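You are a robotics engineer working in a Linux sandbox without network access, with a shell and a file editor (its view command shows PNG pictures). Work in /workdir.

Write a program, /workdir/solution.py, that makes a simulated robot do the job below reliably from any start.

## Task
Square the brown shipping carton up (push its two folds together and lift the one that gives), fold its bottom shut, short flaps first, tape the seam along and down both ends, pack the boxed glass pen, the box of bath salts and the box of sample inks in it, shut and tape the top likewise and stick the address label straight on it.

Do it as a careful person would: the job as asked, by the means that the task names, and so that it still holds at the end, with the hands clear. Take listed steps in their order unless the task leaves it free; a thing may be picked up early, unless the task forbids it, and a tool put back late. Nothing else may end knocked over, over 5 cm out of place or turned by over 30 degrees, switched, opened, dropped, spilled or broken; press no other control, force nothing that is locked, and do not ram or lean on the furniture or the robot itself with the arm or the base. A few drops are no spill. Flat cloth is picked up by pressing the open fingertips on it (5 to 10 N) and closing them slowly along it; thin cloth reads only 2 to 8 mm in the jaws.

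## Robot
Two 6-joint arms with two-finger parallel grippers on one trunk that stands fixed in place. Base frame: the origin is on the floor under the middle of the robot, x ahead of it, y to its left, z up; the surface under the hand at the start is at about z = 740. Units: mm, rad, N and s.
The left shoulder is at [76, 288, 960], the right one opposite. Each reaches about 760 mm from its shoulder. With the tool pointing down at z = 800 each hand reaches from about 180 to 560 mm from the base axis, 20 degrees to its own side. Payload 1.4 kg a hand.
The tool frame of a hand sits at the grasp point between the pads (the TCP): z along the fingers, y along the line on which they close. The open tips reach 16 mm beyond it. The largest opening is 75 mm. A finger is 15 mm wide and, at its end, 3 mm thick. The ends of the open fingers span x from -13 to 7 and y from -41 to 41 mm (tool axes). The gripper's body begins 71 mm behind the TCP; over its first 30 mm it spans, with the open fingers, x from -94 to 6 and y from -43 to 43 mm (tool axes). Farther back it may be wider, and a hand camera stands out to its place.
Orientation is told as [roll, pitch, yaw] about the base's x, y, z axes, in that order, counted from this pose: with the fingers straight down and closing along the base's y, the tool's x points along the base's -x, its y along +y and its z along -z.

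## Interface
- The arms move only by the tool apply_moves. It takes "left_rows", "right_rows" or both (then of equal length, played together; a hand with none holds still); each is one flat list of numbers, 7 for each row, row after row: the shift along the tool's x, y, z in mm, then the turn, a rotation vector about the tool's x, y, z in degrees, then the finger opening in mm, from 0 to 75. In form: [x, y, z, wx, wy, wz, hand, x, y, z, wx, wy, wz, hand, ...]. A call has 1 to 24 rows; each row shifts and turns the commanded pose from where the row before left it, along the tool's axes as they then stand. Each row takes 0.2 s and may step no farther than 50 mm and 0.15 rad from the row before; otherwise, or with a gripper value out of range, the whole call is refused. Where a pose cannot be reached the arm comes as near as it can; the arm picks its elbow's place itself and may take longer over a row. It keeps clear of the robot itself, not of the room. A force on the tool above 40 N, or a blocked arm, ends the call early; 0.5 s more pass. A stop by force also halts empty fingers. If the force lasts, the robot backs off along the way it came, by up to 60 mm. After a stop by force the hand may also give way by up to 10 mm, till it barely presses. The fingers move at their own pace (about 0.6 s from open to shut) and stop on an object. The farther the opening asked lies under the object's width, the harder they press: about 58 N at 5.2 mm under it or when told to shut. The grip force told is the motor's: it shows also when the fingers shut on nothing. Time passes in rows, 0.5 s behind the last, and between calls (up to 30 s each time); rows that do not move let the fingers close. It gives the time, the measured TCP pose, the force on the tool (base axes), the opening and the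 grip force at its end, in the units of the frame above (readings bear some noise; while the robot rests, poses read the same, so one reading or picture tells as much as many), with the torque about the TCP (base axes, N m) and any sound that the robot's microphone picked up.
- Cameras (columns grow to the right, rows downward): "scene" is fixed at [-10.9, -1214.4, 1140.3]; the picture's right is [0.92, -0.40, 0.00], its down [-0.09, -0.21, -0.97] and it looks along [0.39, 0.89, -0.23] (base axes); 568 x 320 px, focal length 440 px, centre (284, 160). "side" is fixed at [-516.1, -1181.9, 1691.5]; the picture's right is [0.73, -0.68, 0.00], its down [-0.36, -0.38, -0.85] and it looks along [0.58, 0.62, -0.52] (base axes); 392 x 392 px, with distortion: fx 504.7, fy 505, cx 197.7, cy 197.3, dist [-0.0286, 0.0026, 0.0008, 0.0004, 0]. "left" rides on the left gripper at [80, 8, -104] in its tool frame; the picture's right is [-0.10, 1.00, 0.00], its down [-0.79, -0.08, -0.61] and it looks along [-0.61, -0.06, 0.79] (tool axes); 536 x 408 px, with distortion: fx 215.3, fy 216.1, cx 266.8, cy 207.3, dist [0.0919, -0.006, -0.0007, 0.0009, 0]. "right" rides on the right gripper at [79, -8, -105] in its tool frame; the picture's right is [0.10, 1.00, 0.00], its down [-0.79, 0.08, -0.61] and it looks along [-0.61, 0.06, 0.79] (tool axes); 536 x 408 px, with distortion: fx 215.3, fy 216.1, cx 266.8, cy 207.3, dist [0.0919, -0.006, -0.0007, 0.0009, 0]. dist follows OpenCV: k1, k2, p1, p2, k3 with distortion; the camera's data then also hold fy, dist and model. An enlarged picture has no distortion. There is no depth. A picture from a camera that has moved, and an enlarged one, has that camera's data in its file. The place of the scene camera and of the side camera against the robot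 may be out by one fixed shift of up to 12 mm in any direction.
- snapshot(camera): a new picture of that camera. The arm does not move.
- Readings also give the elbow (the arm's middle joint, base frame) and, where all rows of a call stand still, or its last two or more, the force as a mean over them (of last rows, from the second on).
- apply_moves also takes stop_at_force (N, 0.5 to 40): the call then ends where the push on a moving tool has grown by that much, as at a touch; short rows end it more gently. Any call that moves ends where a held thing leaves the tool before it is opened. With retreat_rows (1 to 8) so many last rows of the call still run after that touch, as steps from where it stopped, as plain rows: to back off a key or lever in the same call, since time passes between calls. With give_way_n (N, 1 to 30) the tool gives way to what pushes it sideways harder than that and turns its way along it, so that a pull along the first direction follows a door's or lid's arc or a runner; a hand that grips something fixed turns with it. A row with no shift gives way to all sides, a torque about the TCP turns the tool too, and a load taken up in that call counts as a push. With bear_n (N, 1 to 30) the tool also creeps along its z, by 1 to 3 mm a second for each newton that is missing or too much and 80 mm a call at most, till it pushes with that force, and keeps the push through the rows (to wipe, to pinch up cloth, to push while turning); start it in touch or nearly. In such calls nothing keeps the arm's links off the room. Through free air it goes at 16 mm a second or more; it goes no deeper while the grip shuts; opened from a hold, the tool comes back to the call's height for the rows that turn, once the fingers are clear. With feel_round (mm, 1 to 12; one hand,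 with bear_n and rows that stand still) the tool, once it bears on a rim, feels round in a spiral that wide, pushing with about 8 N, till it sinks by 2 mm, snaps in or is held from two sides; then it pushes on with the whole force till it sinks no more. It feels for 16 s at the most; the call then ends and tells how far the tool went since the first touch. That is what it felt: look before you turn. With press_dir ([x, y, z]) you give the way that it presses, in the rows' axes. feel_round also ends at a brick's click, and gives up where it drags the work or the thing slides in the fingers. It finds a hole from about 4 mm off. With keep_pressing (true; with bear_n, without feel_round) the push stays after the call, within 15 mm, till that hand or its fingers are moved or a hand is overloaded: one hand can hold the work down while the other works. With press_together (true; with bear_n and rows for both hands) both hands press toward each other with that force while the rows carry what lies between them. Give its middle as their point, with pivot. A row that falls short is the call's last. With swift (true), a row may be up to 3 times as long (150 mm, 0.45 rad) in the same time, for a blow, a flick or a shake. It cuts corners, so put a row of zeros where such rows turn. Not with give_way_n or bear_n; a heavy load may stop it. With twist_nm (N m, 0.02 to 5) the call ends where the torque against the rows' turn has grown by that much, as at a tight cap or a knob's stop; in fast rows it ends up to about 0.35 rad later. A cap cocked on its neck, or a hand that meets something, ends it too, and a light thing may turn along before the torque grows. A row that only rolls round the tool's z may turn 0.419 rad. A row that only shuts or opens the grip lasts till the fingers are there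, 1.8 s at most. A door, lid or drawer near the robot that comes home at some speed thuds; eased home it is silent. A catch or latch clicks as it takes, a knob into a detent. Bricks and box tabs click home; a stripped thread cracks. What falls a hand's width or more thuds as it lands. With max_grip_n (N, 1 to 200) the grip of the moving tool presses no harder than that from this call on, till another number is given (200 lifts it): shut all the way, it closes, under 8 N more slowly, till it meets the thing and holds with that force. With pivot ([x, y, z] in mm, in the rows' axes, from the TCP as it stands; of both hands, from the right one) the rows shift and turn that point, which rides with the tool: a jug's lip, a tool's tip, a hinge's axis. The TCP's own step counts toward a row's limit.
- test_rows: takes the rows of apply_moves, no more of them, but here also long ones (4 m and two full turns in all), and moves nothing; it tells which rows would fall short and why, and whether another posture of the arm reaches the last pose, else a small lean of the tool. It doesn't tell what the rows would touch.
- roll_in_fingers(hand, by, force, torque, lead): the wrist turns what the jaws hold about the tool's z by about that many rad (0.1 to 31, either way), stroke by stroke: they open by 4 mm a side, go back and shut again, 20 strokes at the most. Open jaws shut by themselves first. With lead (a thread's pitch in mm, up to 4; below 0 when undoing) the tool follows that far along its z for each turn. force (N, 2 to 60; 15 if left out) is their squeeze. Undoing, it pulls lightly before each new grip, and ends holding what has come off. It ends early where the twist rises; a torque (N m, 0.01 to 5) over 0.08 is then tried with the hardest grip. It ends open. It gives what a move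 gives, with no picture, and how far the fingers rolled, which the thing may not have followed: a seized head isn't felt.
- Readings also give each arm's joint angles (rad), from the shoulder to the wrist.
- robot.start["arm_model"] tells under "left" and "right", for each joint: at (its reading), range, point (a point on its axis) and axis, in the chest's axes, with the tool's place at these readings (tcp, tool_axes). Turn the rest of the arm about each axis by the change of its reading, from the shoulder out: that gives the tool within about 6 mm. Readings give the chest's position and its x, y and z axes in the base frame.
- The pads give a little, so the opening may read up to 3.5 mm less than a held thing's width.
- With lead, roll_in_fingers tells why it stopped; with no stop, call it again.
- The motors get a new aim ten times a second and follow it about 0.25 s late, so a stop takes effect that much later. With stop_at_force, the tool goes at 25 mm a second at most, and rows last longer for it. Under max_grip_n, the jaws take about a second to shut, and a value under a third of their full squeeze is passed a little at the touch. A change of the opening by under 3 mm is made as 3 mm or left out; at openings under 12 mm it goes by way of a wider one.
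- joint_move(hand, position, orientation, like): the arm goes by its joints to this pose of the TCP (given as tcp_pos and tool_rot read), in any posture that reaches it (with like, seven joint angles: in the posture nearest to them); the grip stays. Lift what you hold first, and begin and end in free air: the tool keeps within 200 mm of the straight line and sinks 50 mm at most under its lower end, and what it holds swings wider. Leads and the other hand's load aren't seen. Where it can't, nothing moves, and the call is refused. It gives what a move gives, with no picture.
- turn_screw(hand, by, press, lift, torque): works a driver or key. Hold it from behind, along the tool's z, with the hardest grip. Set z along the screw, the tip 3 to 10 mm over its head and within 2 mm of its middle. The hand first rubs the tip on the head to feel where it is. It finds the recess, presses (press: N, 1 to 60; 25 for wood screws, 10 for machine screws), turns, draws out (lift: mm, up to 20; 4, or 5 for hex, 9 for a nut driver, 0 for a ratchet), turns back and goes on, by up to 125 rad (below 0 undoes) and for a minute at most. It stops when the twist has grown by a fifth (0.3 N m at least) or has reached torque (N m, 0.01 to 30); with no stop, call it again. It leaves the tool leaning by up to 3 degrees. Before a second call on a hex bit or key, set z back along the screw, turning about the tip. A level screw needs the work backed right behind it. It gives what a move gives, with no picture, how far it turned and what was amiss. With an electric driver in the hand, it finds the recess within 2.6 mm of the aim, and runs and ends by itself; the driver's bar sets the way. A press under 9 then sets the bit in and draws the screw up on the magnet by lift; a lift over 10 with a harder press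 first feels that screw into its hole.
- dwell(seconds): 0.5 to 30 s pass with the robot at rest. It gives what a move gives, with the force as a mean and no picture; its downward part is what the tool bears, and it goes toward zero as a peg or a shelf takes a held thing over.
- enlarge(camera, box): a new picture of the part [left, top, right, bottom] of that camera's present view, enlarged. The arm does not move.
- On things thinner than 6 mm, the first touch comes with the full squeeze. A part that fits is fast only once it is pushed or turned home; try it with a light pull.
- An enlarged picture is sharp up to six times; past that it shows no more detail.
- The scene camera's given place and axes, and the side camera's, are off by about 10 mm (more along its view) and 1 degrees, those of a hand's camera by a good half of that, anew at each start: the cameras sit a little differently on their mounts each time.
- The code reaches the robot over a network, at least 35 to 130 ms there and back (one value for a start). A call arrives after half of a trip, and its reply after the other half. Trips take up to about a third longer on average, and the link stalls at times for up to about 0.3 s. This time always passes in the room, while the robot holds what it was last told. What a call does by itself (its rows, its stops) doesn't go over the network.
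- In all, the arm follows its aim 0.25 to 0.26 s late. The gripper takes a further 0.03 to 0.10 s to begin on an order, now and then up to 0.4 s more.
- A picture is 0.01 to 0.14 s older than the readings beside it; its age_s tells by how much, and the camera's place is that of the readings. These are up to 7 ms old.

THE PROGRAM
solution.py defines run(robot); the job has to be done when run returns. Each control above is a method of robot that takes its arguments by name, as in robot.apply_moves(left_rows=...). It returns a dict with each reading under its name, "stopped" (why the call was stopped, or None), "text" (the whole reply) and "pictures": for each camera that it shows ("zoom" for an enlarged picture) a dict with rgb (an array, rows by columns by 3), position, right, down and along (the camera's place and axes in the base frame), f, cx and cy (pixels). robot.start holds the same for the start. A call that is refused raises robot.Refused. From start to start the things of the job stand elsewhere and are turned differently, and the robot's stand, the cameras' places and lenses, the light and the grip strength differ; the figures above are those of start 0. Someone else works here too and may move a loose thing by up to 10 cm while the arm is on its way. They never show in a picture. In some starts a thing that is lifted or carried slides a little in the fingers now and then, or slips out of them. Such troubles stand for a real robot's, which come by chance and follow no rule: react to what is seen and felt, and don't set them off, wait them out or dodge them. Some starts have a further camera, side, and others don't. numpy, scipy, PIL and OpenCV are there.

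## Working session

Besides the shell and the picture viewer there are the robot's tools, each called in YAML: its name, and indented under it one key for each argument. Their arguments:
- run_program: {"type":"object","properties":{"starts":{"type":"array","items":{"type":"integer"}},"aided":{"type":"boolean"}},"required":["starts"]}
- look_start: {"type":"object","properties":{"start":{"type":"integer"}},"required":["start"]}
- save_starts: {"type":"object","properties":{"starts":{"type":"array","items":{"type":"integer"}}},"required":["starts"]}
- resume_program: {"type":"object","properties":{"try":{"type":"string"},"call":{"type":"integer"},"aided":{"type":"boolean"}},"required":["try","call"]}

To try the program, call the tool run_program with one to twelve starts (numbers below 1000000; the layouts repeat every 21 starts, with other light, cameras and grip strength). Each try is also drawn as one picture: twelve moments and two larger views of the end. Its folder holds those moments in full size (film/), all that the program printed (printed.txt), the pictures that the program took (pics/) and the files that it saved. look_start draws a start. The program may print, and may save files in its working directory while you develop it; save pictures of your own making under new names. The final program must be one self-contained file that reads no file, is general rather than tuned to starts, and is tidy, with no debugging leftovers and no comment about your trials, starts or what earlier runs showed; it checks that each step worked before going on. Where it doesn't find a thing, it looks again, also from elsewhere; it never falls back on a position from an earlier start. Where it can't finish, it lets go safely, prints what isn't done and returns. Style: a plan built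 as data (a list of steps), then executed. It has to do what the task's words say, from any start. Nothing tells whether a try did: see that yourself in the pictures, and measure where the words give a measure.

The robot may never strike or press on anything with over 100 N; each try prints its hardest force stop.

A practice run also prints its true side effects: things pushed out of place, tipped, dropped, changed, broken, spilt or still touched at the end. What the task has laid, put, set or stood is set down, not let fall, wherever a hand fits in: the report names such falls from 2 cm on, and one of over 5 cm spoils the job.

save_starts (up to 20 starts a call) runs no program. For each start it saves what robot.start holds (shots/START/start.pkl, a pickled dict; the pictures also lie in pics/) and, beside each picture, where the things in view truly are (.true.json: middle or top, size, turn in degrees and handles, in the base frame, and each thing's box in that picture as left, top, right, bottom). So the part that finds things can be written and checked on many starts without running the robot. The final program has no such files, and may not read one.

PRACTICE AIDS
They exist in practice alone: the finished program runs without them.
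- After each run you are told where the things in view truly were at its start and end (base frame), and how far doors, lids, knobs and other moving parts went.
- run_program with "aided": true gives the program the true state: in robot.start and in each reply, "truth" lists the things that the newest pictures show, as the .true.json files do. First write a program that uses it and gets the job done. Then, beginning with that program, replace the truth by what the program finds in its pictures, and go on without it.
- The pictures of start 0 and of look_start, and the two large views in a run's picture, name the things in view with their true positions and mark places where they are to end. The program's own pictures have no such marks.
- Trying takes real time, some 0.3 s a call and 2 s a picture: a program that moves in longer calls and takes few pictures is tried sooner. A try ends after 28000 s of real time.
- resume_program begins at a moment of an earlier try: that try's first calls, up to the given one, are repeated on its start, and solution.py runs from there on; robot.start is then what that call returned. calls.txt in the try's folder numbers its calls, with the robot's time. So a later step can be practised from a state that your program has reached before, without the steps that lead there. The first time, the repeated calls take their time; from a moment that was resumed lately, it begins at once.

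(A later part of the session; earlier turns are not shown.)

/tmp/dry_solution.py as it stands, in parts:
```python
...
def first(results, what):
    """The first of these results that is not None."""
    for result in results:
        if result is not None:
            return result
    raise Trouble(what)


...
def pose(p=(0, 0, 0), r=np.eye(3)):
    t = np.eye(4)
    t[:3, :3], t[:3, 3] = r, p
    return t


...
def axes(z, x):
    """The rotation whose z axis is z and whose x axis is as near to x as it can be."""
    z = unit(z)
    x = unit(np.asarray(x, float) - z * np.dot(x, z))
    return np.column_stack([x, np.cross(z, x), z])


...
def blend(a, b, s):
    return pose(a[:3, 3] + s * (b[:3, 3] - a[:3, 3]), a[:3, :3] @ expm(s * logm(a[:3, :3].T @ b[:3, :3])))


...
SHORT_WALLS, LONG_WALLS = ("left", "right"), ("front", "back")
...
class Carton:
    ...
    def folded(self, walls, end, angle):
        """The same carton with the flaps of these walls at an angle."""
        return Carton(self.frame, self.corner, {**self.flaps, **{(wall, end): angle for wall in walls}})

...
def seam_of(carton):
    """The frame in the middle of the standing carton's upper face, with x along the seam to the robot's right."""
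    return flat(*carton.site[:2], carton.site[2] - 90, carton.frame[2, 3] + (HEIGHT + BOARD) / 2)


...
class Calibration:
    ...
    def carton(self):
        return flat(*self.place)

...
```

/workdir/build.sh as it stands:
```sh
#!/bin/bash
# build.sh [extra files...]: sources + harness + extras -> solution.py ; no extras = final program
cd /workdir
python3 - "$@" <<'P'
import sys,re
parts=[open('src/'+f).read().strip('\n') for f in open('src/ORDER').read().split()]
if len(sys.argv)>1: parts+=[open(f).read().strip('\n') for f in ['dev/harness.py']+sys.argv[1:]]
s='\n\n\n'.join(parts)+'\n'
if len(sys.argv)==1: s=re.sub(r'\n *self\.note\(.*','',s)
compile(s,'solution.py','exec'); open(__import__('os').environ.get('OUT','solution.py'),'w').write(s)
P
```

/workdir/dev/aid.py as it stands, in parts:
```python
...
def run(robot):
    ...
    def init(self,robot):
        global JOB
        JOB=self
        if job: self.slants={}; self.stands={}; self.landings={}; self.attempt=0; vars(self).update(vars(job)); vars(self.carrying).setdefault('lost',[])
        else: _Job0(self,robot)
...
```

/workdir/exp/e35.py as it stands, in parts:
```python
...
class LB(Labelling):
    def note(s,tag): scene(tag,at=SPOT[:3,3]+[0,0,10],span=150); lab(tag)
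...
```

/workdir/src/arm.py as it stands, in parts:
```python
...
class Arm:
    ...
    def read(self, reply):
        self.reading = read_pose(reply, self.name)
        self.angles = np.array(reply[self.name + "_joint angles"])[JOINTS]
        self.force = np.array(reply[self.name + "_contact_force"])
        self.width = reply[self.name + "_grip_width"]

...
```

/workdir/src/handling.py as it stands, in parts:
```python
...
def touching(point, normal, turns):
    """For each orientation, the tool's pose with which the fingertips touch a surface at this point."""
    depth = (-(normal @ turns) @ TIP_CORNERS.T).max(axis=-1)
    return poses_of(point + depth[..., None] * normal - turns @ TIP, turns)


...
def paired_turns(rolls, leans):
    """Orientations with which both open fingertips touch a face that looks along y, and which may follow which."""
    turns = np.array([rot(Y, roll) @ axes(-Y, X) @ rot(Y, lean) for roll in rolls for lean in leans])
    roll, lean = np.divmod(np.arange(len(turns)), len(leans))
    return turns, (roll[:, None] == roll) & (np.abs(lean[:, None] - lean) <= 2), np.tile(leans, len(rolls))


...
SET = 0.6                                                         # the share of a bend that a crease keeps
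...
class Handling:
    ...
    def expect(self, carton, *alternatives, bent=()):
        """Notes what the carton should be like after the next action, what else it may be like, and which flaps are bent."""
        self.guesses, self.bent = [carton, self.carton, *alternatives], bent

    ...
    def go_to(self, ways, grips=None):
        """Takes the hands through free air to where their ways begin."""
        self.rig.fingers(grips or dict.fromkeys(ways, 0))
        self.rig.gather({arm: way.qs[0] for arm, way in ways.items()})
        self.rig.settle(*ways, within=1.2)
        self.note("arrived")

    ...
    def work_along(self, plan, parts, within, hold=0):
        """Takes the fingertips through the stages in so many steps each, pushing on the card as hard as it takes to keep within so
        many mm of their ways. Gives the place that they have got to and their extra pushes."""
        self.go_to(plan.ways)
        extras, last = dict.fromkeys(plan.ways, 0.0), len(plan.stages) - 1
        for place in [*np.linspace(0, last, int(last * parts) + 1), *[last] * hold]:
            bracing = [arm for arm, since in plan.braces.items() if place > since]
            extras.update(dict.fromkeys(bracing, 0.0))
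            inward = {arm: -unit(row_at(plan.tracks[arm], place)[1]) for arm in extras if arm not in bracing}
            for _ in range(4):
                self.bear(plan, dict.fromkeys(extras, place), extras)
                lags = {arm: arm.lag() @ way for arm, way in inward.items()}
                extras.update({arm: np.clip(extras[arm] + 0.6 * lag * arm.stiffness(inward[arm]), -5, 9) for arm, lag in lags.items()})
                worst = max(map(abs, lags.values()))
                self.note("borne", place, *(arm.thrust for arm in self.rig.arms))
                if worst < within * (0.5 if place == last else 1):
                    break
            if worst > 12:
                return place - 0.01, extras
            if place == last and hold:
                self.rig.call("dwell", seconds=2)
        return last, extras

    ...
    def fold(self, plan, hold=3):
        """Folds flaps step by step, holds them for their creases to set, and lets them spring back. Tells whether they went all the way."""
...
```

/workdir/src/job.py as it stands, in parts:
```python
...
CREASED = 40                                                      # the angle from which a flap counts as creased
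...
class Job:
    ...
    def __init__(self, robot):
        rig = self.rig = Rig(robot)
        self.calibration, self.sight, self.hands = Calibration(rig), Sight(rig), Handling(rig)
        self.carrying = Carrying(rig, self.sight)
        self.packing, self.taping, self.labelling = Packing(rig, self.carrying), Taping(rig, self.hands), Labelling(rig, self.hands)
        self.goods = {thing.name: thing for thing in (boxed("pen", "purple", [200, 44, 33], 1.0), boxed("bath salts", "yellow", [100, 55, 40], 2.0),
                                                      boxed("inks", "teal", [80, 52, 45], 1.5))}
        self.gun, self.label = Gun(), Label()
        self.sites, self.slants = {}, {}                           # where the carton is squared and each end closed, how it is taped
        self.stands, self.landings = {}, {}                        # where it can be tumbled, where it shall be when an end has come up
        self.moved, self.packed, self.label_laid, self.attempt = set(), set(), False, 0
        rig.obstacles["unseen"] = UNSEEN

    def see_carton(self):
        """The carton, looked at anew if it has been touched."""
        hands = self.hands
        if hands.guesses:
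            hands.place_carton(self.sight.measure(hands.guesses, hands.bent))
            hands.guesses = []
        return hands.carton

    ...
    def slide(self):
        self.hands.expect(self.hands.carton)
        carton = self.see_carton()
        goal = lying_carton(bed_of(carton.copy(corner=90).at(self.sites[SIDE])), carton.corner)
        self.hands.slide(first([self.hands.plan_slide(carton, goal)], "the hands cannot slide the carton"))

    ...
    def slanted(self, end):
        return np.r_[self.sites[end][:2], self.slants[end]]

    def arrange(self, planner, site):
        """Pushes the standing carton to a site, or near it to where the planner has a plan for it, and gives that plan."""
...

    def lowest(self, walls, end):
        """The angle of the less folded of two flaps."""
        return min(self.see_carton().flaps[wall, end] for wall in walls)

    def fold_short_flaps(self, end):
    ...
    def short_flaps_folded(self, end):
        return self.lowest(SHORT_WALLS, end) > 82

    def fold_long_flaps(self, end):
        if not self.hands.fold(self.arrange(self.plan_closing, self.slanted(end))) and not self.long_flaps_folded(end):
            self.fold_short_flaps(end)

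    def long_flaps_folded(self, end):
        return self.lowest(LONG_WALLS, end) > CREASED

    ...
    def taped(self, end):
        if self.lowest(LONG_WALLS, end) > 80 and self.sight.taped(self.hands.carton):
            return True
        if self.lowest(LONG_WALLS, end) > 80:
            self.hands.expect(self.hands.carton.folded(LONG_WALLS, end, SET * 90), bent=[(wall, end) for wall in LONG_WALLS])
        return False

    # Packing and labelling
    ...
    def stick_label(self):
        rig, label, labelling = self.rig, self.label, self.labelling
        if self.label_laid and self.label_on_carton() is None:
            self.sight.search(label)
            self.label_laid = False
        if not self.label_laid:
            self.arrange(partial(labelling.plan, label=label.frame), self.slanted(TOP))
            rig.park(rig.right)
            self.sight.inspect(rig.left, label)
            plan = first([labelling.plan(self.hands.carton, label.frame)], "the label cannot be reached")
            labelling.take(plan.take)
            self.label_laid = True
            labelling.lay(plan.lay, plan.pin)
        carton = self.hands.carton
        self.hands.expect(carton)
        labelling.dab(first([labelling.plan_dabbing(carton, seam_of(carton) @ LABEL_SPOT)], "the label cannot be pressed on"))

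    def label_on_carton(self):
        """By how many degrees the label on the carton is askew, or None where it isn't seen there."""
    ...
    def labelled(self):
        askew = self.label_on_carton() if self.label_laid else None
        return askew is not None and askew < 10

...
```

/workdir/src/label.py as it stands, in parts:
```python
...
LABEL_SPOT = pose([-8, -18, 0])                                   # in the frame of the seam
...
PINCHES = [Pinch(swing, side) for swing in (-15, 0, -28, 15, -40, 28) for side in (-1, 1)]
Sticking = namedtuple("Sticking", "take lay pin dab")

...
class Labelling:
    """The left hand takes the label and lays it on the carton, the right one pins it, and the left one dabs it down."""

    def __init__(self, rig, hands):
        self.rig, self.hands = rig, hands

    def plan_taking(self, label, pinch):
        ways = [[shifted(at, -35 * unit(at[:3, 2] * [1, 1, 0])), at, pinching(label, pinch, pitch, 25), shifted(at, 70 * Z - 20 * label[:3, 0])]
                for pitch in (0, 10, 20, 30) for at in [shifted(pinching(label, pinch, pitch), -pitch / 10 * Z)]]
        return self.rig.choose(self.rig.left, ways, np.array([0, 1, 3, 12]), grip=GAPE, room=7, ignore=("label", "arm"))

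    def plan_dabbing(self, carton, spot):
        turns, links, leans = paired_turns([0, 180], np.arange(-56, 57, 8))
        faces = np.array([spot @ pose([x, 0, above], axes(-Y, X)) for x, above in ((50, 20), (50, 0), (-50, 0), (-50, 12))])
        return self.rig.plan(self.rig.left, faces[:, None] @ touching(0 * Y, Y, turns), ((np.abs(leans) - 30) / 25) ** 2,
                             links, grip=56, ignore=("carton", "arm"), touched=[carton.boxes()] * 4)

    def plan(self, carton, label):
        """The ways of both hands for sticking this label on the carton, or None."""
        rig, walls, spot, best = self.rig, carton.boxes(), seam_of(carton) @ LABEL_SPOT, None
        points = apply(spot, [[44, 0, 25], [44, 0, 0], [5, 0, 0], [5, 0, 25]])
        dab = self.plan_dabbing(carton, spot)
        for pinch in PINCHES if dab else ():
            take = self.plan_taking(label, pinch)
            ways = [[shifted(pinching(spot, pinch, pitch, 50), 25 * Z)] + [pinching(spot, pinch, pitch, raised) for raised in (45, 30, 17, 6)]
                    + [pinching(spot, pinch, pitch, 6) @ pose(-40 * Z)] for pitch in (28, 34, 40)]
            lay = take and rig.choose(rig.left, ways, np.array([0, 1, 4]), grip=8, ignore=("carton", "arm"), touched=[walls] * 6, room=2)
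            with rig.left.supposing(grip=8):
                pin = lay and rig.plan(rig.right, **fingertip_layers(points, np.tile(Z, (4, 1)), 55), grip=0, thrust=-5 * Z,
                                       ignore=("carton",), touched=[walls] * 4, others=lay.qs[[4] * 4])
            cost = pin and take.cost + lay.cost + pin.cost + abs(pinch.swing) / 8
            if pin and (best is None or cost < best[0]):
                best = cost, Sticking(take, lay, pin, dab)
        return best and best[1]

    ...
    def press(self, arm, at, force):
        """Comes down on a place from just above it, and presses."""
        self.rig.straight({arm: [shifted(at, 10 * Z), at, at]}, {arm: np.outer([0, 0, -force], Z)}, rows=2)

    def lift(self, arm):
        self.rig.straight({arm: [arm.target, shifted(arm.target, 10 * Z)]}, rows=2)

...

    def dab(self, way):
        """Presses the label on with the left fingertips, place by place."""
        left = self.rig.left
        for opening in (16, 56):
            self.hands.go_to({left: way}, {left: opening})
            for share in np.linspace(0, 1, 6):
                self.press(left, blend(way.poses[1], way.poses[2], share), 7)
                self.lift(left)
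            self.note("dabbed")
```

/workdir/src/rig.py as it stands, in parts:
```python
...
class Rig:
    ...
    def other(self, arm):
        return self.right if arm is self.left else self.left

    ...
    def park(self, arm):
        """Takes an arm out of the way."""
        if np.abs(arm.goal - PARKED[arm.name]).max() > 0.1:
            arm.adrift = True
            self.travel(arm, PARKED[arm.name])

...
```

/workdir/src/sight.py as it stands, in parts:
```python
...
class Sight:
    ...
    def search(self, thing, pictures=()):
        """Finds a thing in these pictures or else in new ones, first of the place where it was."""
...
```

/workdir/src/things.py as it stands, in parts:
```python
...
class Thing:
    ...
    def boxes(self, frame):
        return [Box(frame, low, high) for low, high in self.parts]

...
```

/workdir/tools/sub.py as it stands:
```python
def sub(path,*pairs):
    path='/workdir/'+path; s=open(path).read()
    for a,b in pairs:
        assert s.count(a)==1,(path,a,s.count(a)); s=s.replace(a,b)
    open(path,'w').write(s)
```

```bash
cd /workdir && W=230 tools/lg.sh 082_start2 18 70; cat tools/lg.sh; cat tools/dr.sh
```

```text
== 082_start2
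787 1427s STEP 18 fold the long flaps of the top
795 1448s . arrived l[-0.1 0.6 -1. ] r[-1.2 0.1 -1.2] | [443.6, -184.5, -1.0] up1.00 c87.4 [90,90,90,90] [0,86,0,92]
796 1449s . borne 0.0 [0.0, 0.0, 0.0] [0.0, 0.0, 0.0] l[-1.1 0.1 0.5] r[-4.4 3.5 -2.3] | [443.6, -184.3, -1.1] up1.00 c87.4 [90,90,90,90] [0,86,0,92]
797 1450s . borne 0.5 [0.0, -0.0, 0.0] [0.1, -0.7, 0.0] l[-1.9 1.4 -4. ] r[ 1.2 -2.7 2.8] | [443.5, -184.4, -0.9] up1.00 c87.4 [90,90,90,90] [0,86,0,92]
798 1451s . borne 1.0 [0.1, -0.4, 0.0] [0.0, -0.2, 0.0] l[-2.1 3.2 -7.1] r[ 0.1 -0.8 1.3] | [450.4, -180.5, 3.9] up1.00 c87.4 [90,90,90,90] [0,86,0,92]
799 1452s . borne 1.5 [0.3, -1.2, 0.0] [0.0, -0.0, 0.0] l[-2.8 2.3 -5.4] r[ 1. -2.4 3.2] | [451.9, -179.5, 9.0] up1.00 c87.4 [90,90,90,90] [0,86,0,92]
800 1453s . borne 2.0 [0.7, -1.8, 0.0] [-0.2, 0.4, 0.0] l[-1. 0.6 -2.4] r[ 1.2 -1.5 4. ] | [452.0, -178.4, 16.0] up1.00 c87.4 [90,90,90,90] [0,86,0,92]
801 1454s . borne 2.5 [1.0, -1.9, 0.0] [-0.3, 0.6, 0.0] l[-1.6 0.7 -1.8] r[ 1.8 -0.6 1.6] | [451.2, -175.9, 22.1] up1.00 c87.4 [90,90,90,90] [0,86,0,92]
802 1455s . borne 3.0 [1.3, -2.0, 0.0] [-0.5, 0.8, 0.0] l[-0.8 0.4 -1. ] r[0.9 0.3 1.2] | [448.7, -174.8, 28.2] up1.00 c87.4 [90,90,90,90] [0,86,0,92]
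802 1455s . pushed l[-0.8 0.4 -1. ] r[0.9 0.3 1.2] | [448.7, -174.8, 28.2] up1.00 c87.4 [90,90,90,90] [0,86,0,92]
807 1463s seen [449.9, -174.5, 27.2] up1.00 c87.4 [90,90,90,90] [1,85,1,88] cpu1
807 1463s true [448.6, -174.8, 28.2] up1.00 c87.4 [90,90,90,90] [0,86,0,92] 
813 1478s . arrived l[-0.5 -0.1 1. ] r[-1.3 1.3 -5.1] | [448.6, -174.8, 28.2] up1.00 c87.4 [90,90,90,90] [0,86,0,92]
814 1479s . borne 0.0 [-0.0, -0.0, -0.0] [0.0, 0.0, -0.0] l[ -0.9 3.5 -10.2] r[-2.8 -0.9 -4.9] | [448.1, -174.9, 28.4] up1.00 c87.4 [90,90,90,90] [1,86,1,92]
815 1480s . borne 0.4 [-2.4, -1.3, -0.5] [2.8, 1.4, -1.0] l[ -1.2 4. -10.6] r[-6.2 -3.1 -8.1] | [448.6, -174.5, 28.7] up1.00 c87.5 [90,90,90,90] [2,86,4,92]
816 1481s . borne 0.9 [-4.8, -2.5, -1.0] [6.2, 3.2, -2.3] l[-0.8 3.6 -9.6] r[-8.5 -4.6 -9.5] | [448.7, -174.5, 28.7] up1.00 c87.8 [90,90,90,90] [4,86,11,92]
817 1482s . borne 0.9 [-4.8, -2.5, -1.0] [8.2, 4.2, -3.0] l[ -1.1 3.8 -10.3] r[-5.2 -3.1 -6.6] | [449.0, -174.3, 28.9] up1.00 c87.9 [90,90,90,90] [4,86,14,92]
818 1483s . borne 1.3 [-5.3, -2.7, -1.0] [9.6, 4.9, -5.0] l[-0.4 4.1 -9.6] r[-6.7 -3.5 -7.9] | [449.4, -174.1, 29.0] up1.00 c88.0 [90,90,90,90] [5,87,21,92]
819 1484s . borne 1.8 [-5.2, -2.7, -1.0] [10.9, 5.6, -7.9] l[ -0.1 4.1 -10.4] r[ -8.9 -4. -10.7] | [449.5, -174.0, 29.1] up1.00 c88.1 [90,90,90,90] [5,88,30,92]
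820 1486s . borne 2.2 [-4.9, -2.5, -0.9] [11.1, 5.7, -10.6] l[ -0.2 4.4 -10.7] r[-10.4 -3.2 -11.1] | [449.6, -173.9, 29.2] up1.00 c88.1 [90,90,90,90] [5,88,40,92]
821 1486s . borne 2.7 [-4.3, -2.2, -0.7] [9.7, 5.0, -12.3] l[ -0.6 4. -10.3] r[ -9.1 -3.7 -13.3] | [449.6, -173.9, 29.2] up1.00 c88.1 [90,90,90,90] [5,89,54,92]
822 1488s . borne 3.1 [-3.5, -1.8, -0.5] [6.6, 3.4, -11.1] l[ -0.8 3.7 -10.7] r[-10.3 -4.7 -13.8] | [449.6, -173.8, 29.2] up1.00 c88.1 [90,90,90,90] [5,89,64,92]
823 1489s . borne 3.6 [-2.5, -1.3, -0.3] [3.8, 2.0, -8.6] l[ 1.1 2.3 -9.5] r[-12.2 -5.4 -9.7] | [449.6, -173.8, 29.2] up1.00 c88.1 [90,90,90,90] [3,89,68,92]
824 1490s . borne 4.0 [-1.6, -0.8, -0.1] [2.1, 1.1, -7.4] l[ 0.9 1.6 -8.9] r[-13.4 -5.7 -6. ] | [449.6, -173.8, 29.2] up1.00 c88.1 [90,90,90,90] [3,89,73,92]
825 1491s . borne 4.4 [-0.9, -0.5, -0.1] [1.1, 0.6, -6.7] l[-2.3 -0.2 -5.7] r[-11.9 -6.2 -2.5] | [449.6, -173.9, 29.2] up1.00 c88.1 [90,90,90,90] [2,89,78,92]
826 1492s . borne 4.9 [-0.0, -0.0, -0.0] [0.2, 0.1, -6.3] l[-2. 0.4 -3. ] r[-11.6 -6.2 -0.2] | [449.6, -173.8, 29.2] up1.00 c88.1 [90,90,90,90] [2,90,84,92]
827 1493s . borne 5.3 [0.2, 0.1, -0.0] [0.0, 0.0, -7.9] l[-1.4 2.5 -5.7] r[-11.3 -5.6 -2.4] | [449.6, -173.8, 29.2] up1.00 c88.1 [90,90,90,90] [2,90,90,92]
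828 1494s . borne 5.8 [0.2, 0.1, -0.0] [0.0, 0.0, -12.0] l[-1.1 2.4 -8.8] r[-12.2 -6. -3.8] | [449.6, -173.8, 29.2] up1.00 c88.1 [90,90,90,90] [2,90,90,92]
829 1495s . borne 6.2 [0.1, 0.0, -0.0] [0.0, 0.0, -14.0] l[-2.9 4. -8.5] r[-12.2 -6. -3.8] | [449.6, -173.8, 29.2] up1.00 c88.1 [90,90,90,90] [2,90,90,92]
830 1496s . borne 6.7 [0.1, 0.0, -0.0] [0.0, 0.0, -14.0] l[-1. 2.6 -6.7] r[-12.2 -6. -3.8] | [449.6, -173.8, 29.2] up1.00 c88.1 [90,90,90,90] [2,90,90,92]
831 1497s . borne 7.1 [-0.6, -0.3, -0.2] [0.6, 0.3, -14.0] l[ 2. 4.4 -7.3] r[-12. -5.9 -3.8] | [449.6, -173.8, 29.2] up1.00 c88.1 [90,90,90,90] [2,90,90,92]
832 1498s . borne 7.6 [-3.3, -1.7, -1.3] [3.1, 1.6, -14.0] l[ 1.2 4.5 -6.8] r[-10.8 -6.4 -3.4] | [449.6, -173.8, 29.2] up1.00 c88.1 [90,90,90,90] [8,90,90,92]
833 1499s . borne 8.0 [-5.9, -3.0, -2.3] [5.5, 2.9, -14.0] l[ 1.5 4.5 -6.6] r[-10.2 -6.6 -3.5] | [449.6, -173.8, 29.2] up1.00 c88.1 [90,90,90,90] [14,90,90,92]
834 1500s . borne 8.4 [-5.9, -3.0, -3.4] [5.4, 2.8, -14.0] l[ 4.4 5.6 -5.7] r[-10.4 -5.9 -3.5] | [449.6, -173.8, 29.2] up1.00 c88.1 [90,90,90,90] [19,90,90,92]
835 1501s . borne 8.9 [-5.9, -3.1, -4.7] [5.3, 2.8, -14.0] l[ 2.9 4.5 -7. ] r[-10.3 -5.9 -3.5] | [449.6, -173.8, 29.2] up1.00 c88.1 [90,90,90,90] [30,90,90,92]
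836 1502s . borne 9.3 [-5.4, -2.8, -5.6] [4.9, 2.5, -14.0] l[-11.3 -1.9 -7.1] r[-10.2 -5.9 -3.4] | [449.6, -173.8, 29.2] up1.00 c88.1 [90,90,90,90] [53,90,90,92]
837 1503s . borne 9.3 [-4.7, -2.4, -4.9] [4.9, 2.5, -14.0] l[-14. -3.6 -7.4] r[-10.2 -5.9 -3.4] | [449.6, -173.8, 29.2] up1.00 c88.1 [90,90,90,90] [56,90,90,92]
838 1504s . borne 9.3 [-3.8, -2.0, -4.0] [4.9, 2.5, -14.0] l[-14.6 -3.3 -7.7] r[-10.2 -5.9 -3.4] | [449.6, -173.8, 29.2] up1.00 c88.1 [90,90,90,90] [56,90,90,92]
839 1505s . borne 9.3 [-3.0, -1.5, -3.1] [4.9, 2.5, -14.0] l[-12.8 -3.3 -5.4] r[-10.2 -5.9 -3.4] | [449.6, -173.8, 29.2] up1.00 c88.1 [90,90,90,90] [54,90,90,92]
839 1505s . folded 9.3 l[-12.8 -3.3 -5.4] r[-10.2 -5.9 -3.4] | [449.6, -173.8, 29.2] up1.00 c88.1 [90,90,90,90] [54,90,90,92]
850 1519s seen [452.3, -172.8, 28.5] up1.00 c88.1 [90,90,90,90] [28,85,54,88] cpu1
850 1519s true [449.6, -173.8, 29.2] up1.00 c88.1 [90,90,90,90] [28,89,53,92] 
850 1519s PRINT fold the long flaps of the top: there is no room to work in @ fold_long_flaps>fold_short_flaps>arrange>roomiest>first
857 1562s . arrived l[-1.1 0.3 -0.4] r[ 0.2 -1. -0.4] | [449.6, -173.9, 29.2] up1.00 c88.1 [90,90,90,90] [28,89,53,92]
858 1563s . borne 0.0 [-0.0, -0.0, -0.0] [0.0, 0.0, -0.0] l[-0.7 2.1 -5.7] r[-4.5 -1.2 -0.8] | [448.6, -174.4, 29.8] up1.00 c88.1 [90,90,90,90] [28,89,54,92]
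859 1564s . borne 0.4 [-0.1, -0.1, -0.1] [0.7, 0.4, -1.6] l[-0.3 2. -4.6] r[-3.7 -0.9 -1.8] | [448.6, -174.4, 29.8] up1.00 c88.1 [90,90,90,90] [28,89,60,92]
860 1565s . borne 0.9 [-0.3, -0.2, -0.2] [1.1, 0.6, -2.6] l[-0.7 1.2 -5.5] r[-4. -1.1 -1.4] | [448.5, -174.4, 29.8] up1.00 c88.1 [90,90,90,90] [28,89,65,92]
861 1566s . borne 1.4 [-0.2, -0.1, -0.1] [1.1, 0.6, -3.6] l[-1. 1.4 -5.4] r[-3.3 -0.9 -2.2] | [448.5, -174.4, 29.8] up1.00 c88.1 [90,90,90,90] [28,89,72,92]
862 1567s . borne 1.8 [0.1, 0.0, 0.0] [0.9, 0.5, -4.1] l[-1.2 1.6 -4.8] r[-3.7 -0.3 -1.7] | [448.5, -174.4, 29.8] up1.00 c88.1 [90,90,90,90] [28,89,77,92]
863 1568s . borne 2.2 [0.5, 0.2, 0.2] [0.6, 0.3, -4.5] l[2.3 0.7 2.5] r[-3.1 -0.8 -0.5] | [448.6, -174.3, 29.8] up1.00 c88.1 [90,90,90,90] [28,89,81,92]
864 1569s . borne 2.7 [0.5, 0.3, 0.2] [0.2, 0.1, -5.0] l[3.2 2.1 1.9] r[-2.4 -0.8 -0.9] | [448.5, -174.4, 29.8] up1.00 c88.1 [90,90,90,90] [28,90,86,92]
865 1570s . borne 3.2 [0.4, 0.2, 0.1] [0.0, 0.0, -6.2] l[ 2.6 2.2 -1.9] r[-2. -0.7 -1.8] | [448.5, -174.4, 29.8] up1.00 c88.1 [90,90,90,90] [28,90,90,92]
866 1571s . borne 3.6 [0.2, 0.1, 0.1] [0.0, 0.0, -10.3] l[ 0.5 2.8 -5.1] r[-1.4 -1.7 -2.5] | [448.5, -174.4, 29.8] up1.00 c88.1 [90,90,90,90] [28,90,90,92]
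867 1572s . borne 4.0 [0.1, 0.1, 0.1] [0.0, 0.0, -14.0] l[ 0.2 1. -6.5] r[-2.4 -1.5 -3.8] | [448.5, -174.4, 29.8] up1.00 c88.1 [90,90,90,90] [28,90,90,92]
868 1573s . borne 4.5 [0.3, 0.1, 0.1] [0.0, 0.0, -14.0] l[ 0.4 2.5 -5.5] r[-2.5 -1.5 -3.6] | [448.5, -174.4, 29.8] up1.00 c88.1 [90,90,90,90] [28,90,90,92]
869 1574s . borne 5.0 [0.3, 0.2, 0.2] [0.0, 0.0, -14.0] l[ 0.2 2.2 -3.8] r[-2.5 -1.5 -3.6] | [448.5, -174.4, 29.8] up1.00 c88.1 [90,90,90,90] [28,90,90,92]
870 1576s . borne 5.4 [-0.8, -0.4, -1.0] [1.1, 0.6, -14.0] l[ 2.2 3.6 -4.8] r[-1.3 -1.2 -3.3] | [448.5, -174.3, 29.8] up1.00 c88.1 [90,90,90,90] [30,90,90,92]
871 1576s . borne 5.9 [-2.1, -1.2, -2.3] [2.4, 1.3, -14.0] l[-1.2 3. -5. ] r[-1.3 -1.2 -3.6] | [448.6, -174.4, 29.8] up1.00 c88.1 [90,90,90,90] [40,90,90,92]
872 1578s . borne 6.3 [-2.5, -1.4, -3.5] [3.0, 1.6, -14.0] l[-1.8 1.7 -3.3] r[-1. -1.1 -3.3] | [448.6, -174.3, 29.8] up1.00 c88.1 [90,90,90,90] [47,90,90,92]
873 1579s . borne 6.8 [-2.7, -1.5, -4.6] [3.2, 1.7, -14.0] l[ 0.2 2.8 -3. ] r[-1. -1.1 -3.3] | [448.6, -174.3, 29.8] up1.00 c88.1 [90,90,90,90] [52,90,90,92]
874 1580s . borne 7.2 [-2.4, -1.3, -5.1] [2.9, 1.6, -14.0] l[ 0.6 3.7 -2.4] r[-0.8 -1.1 -3.6] | [448.6, -174.3, 29.8] up1.00 c88.1 [90,90,90,90] [58,90,90,92]
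875 1581s . borne 7.6 [-1.7, -0.9, -4.7] [2.0, 1.1, -14.0] l[3.4 5.1 1.7] r[-1.3 -1.2 -3.6] | [448.6, -174.3, 29.8] up1.00 c88.1 [90,90,90,90] [62,90,90,92]
876 1582s . borne 8.1 [-1.0, -0.6, -4.6] [1.2, 0.7, -14.0] l[4.5 3.8 1.7] r[-0.9 -2.3 -3.6] | [448.5, -174.3, 29.8] up1.00 c88.1 [90,90,90,90] [68,90,90,92]
877 1583s . borne 8.6 [-0.5, -0.3, -4.5] [0.6, 0.3, -14.0] l[5.9 3.4 5.9] r[-1.8 -1.3 -4.3] | [448.5, -174.3, 29.8] up1.00 c88.1 [90,90,90,90] [72,90,90,92]
878 1584s . borne 8.6 [-0.6, -0.3, -4.9] [0.6, 0.3, -14.0] l[4.4 3.3 3.7] r[-1.8 -1.3 -4.3] | [448.5, -174.3, 29.8] up1.00 c88.1 [90,90,90,90] [72,90,90,92]
879 1585s . borne 9.0 [-0.0, -0.0, -4.9] [0.0, 0.0, -14.0] l[4.9 3.2 3.5] r[-2.3 -1.4 -4. ] | [448.6, -174.3, 29.8] up1.00 c88.1 [90,90,90,90] [82,90,90,92]
880 1586s . borne 9.0 [-0.0, -0.0, -5.1] [0.0, 0.0, -14.0] l[4.6 3. 2.4] r[-2. -1.4 -4. ] | [448.6, -174.3, 29.8] up1.00 c88.1 [90,90,90,90] [83,90,90,92]
882 1590s . borne 9.0 [-0.0, -0.0, -5.3] [0.0, 0.0, -14.0] l[4.6 3.5 2. ] r[-2.3 -1.4 -4. ] | [448.6, -174.3, 29.8] up1.00 c88.1 [90,90,90,90] [84,90,90,92]
884 1593s . borne 9.0 [-0.0, -0.0, -5.4] [0.0, 0.0, -14.0] l[ 4.8 3.1 -0.7] r[-2.3 -1.4 -4. ] | [448.6, -174.3, 29.8] up1.00 c88.1 [90,90,90,90] [87,90,90,92]
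886 1597s . borne 9.0 [-0.0, -0.0, -5.4] [0.0, 0.0, -14.0] l[ 5.1 3.2 -0.7] r[-2.2 -1.8 -4.1] | [448.6, -174.3, 29.8] up1.00 c88.1 [90,90,90,90] [87,90,90,92]
#!/bin/bash
# lg.sh RUNGLOB FROMSTEP [lines]: log lines from a step on
for d in /workdir/runs/$1; do echo "== $(basename $d)"; sed -n "/STEP $2 /,\$p" $d/log.txt | grep -v "CHECKP\|end True" | sed 's/\[0,0,0,0\]/-/g; s/  */ /g; s/up-\?0.00/u0/' | uniq -f2 | cut -c1-${W:-170} | head -${3:-40}; done
#!/bin/bash
# dr.sh N... : dry runs of the current sources, P at a time, short report
cd /workdir
OUT=/tmp/dry_solution.py ./build.sh dev/aid.py
printf "%s\n" "$@" | xargs -P ${P:-2} -I{} sh -c 'timeout 900 python3 tools/dry.py {} why > /tmp/dry_{}.txt 2>&1'
for n in "$@"; do echo "[$n] $(grep -o "sites .*" /tmp/dry/$n/log.txt | tr -d ' ')"; uniq /tmp/dry_$n.txt | tail -${T:-5} | cut -c1-170; done
```

```bash
cd /workdir && cat > /tmp/e.py <<'E'
exec(open('/workdir/tools/sub.py').read())
sub('src/label.py',
('Sticking = namedtuple("Sticking", "take lay pin dab")','Sticking = namedtuple("Sticking", "take lay pin")'),
('"""The left hand takes the label and lays it on the carton, the right one pins it, and the left one dabs it down."""',
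 '"""The left hand takes the label and lays it on the carton, the right one pins it, and one of them dabs it down."""'),
('''    def plan_dabbing(self, carton, spot):
        turns, links, leans = paired_turns([0, 180], np.arange(-56, 57, 8))
        faces = np.array([spot @ pose([x, 0, above], axes(-Y, X)) for x, above in ((50, 20), (50, 0), (-50, 0), (-50, 12))])
        return self.rig.plan(self.rig.left, faces[:, None] @ touching(0 * Y, Y, turns), ((np.abs(leans) - 30) / 25) ** 2,
                             links, grip=56, ignore=("carton", "arm"), touched=[carton.boxes()] * 4)
''','''    def plan_dabbing(self, carton):
        """The arm that can best press the label on, and its way; or None."""
        turns, links, leans = paired_turns([0, 180], np.arange(-56, 57, 8))
        places = [(50, 20), *((x, 0) for x in np.linspace(50, -50, 6))]
        faces = np.array([seam_of(carton) @ LABEL_SPOT @ pose([x, 0, above], axes(-Y, X)) for x, above in places])
        ways = [(arm, self.rig.plan(arm, faces[:, None] @ touching(0 * Y, Y, turns), ((np.abs(leans) - 30) / 25) ** 2, links,
                                    grip=56, ignore=("carton", "arm"), touched=[carton.boxes()] * len(places))) for arm in self.rig.arms]
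        return min((choice for choice in ways if choice[1]), key=lambda choice: choice[1].cost, default=None)
'''),
('''        dab = self.plan_dabbing(carton, spot)
        for pinch in PINCHES if dab else ():''','''        for pinch in PINCHES if self.plan_dabbing(carton) else ():'''),
('Sticking(take, lay, pin, dab)','Sticking(take, lay, pin)'),
('''    def dab(self, way):
        """Presses the label on with the left fingertips, place by place."""
        left = self.rig.left
        for opening in (16, 56):
            self.hands.go_to({left: way}, {left: opening})
            for share in np.linspace(0, 1, 6):
                self.press(left, blend(way.poses[1], way.poses[2], share), 7)
                self.lift(left)
''','''    def dab(self, arm, way):
        """Presses the label on with the fingertips, place by place."""
        self.rig.park(self.rig.other(arm))
        for opening in (16, 56):
            self.hands.go_to({arm: way}, {arm: opening})
            for place in way.poses[1:]:
                self.press(arm, place, 7)
                self.lift(arm)
'''))
sub('src/job.py',
('self.moved, self.packed, self.label_laid, self.attempt = set(), set(), False, 0','self.moved, self.packed, self.attempt = set(), set(), 0\n        self.label_laid = self.label_pressed = False'),
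('''            self.sight.search(label)
            self.label_laid = False''','''            self.sight.search(label)
            self.label_laid = self.label_pressed = False'''),
('''        carton = self.hands.carton
        self.hands.expect(carton)
        labelling.dab(first([labelling.plan_dabbing(carton, seam_of(carton) @ LABEL_SPOT)], "the label cannot be pressed on"))
''','''        self.hands.expect(self.hands.carton)
        labelling.dab(*first([labelling.plan_dabbing(self.hands.carton)], "the label cannot be pressed on"))
        self.label_pressed = True
'''),
('askew = self.label_on_carton() if self.label_laid else None','askew = self.label_on_carton() if self.label_pressed else None'),
('''    def lowest(self, walls, end):
        """The angle of the less folded of two flaps."""
        return min(self.see_carton().flaps[wall, end] for wall in walls)
''','''    def flap_angles(self, walls, end):
        return [self.see_carton().flaps[wall, end] for wall in walls]
'''),
('return self.lowest(SHORT_WALLS, end) > 82','return min(self.flap_angles(SHORT_WALLS, end)) > 82'),
('''        if not self.hands.fold(self.arrange(self.plan_closing, self.slanted(end))) and not self.long_flaps_folded(end):
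''','''        folded = self.hands.fold(self.arrange(self.plan_closing, self.slanted(end)))
        if not folded and max(self.flap_angles(LONG_WALLS, end)) < CREASED / 2:
'''),
('return self.lowest(LONG_WALLS, end) > CREASED','return min(self.flap_angles(LONG_WALLS, end)) > CREASED'),
('''        if self.lowest(LONG_WALLS, end) > 80 and self.sight.taped(self.hands.carton):
            return True
        if self.lowest(LONG_WALLS, end) > 80:
            self.hands.expect(self.hands.carton.folded(LONG_WALLS, end, SET * 90), bent=[(wall, end) for wall in LONG_WALLS])
        return False
''','''        if min(self.flap_angles(LONG_WALLS, end)) > 80:
            if self.sight.taped(self.hands.carton):
                return True
            self.hands.expect(self.hands.carton.folded(LONG_WALLS, end, SET * 90), bent=[(wall, end) for wall in LONG_WALLS])
        return False
'''))
sub('src/handling.py',
('''                worst = max(map(abs, lags.values()))
                self.note("borne", place, *(arm.thrust for arm in self.rig.arms))
                if worst < within * (0.5 if place == last else 1):
                    break
            if worst > 12:
''','''                self.note("borne", place, *(arm.thrust for arm in self.rig.arms))
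                if max(map(abs, lags.values())) < within * (0.5 if place == last else 1):
                    break
            if not all(-20 < lag < 12 for lag in lags.values()):
'''))
sub('dev/aid.py',("if job: self.slants={};","if job: self.label_pressed=False; self.slants={};"))
E
python3 /tmp/e.py && grep -n "lowest\|LABEL_SPOT" src/*.py dev/*.py tools/*.py | head -20
```

```text
src/job.py:373:        spot = seam_of(self.see_carton()) @ LABEL_SPOT
src/label.py:6:LABEL_SPOT = pose([-8, -18, 0])                                   # in the frame of the seam
src/label.py:33:        faces = np.array([seam_of(carton) @ LABEL_SPOT @ pose([x, 0, above], axes(-Y, X)) for x, above in places])
src/label.py:40:        rig, walls, spot, best = self.rig, carton.boxes(), seam_of(carton) @ LABEL_SPOT, None
```

```bash
cd /workdir
./build.sh dev/aid.py && P=2 T=2 tools/dr.sh 1 2
```

```text
[1] sites{1:[450,-165,3],-1:[430,-170,3],0:[410.0,-200.0,-5.0]}{1:40,-1:40}{1:[435.0,-165.0,3.0],-1:[430.0,-170.0,3.0]}[450-1653]
Done.
1 dry: robot s 1104 cpu s 81
[2] sites{1:[435,-180,3],-1:[430,-170,3],0:[350.0,-245.0,3.0]}{1:33,-1:33}{1:[375.0,-240.0,11.0],-1:[430.0,-185.0,-5.0]}[435-1803]
Done.
2 dry: robot s 1165 cpu s 139
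```

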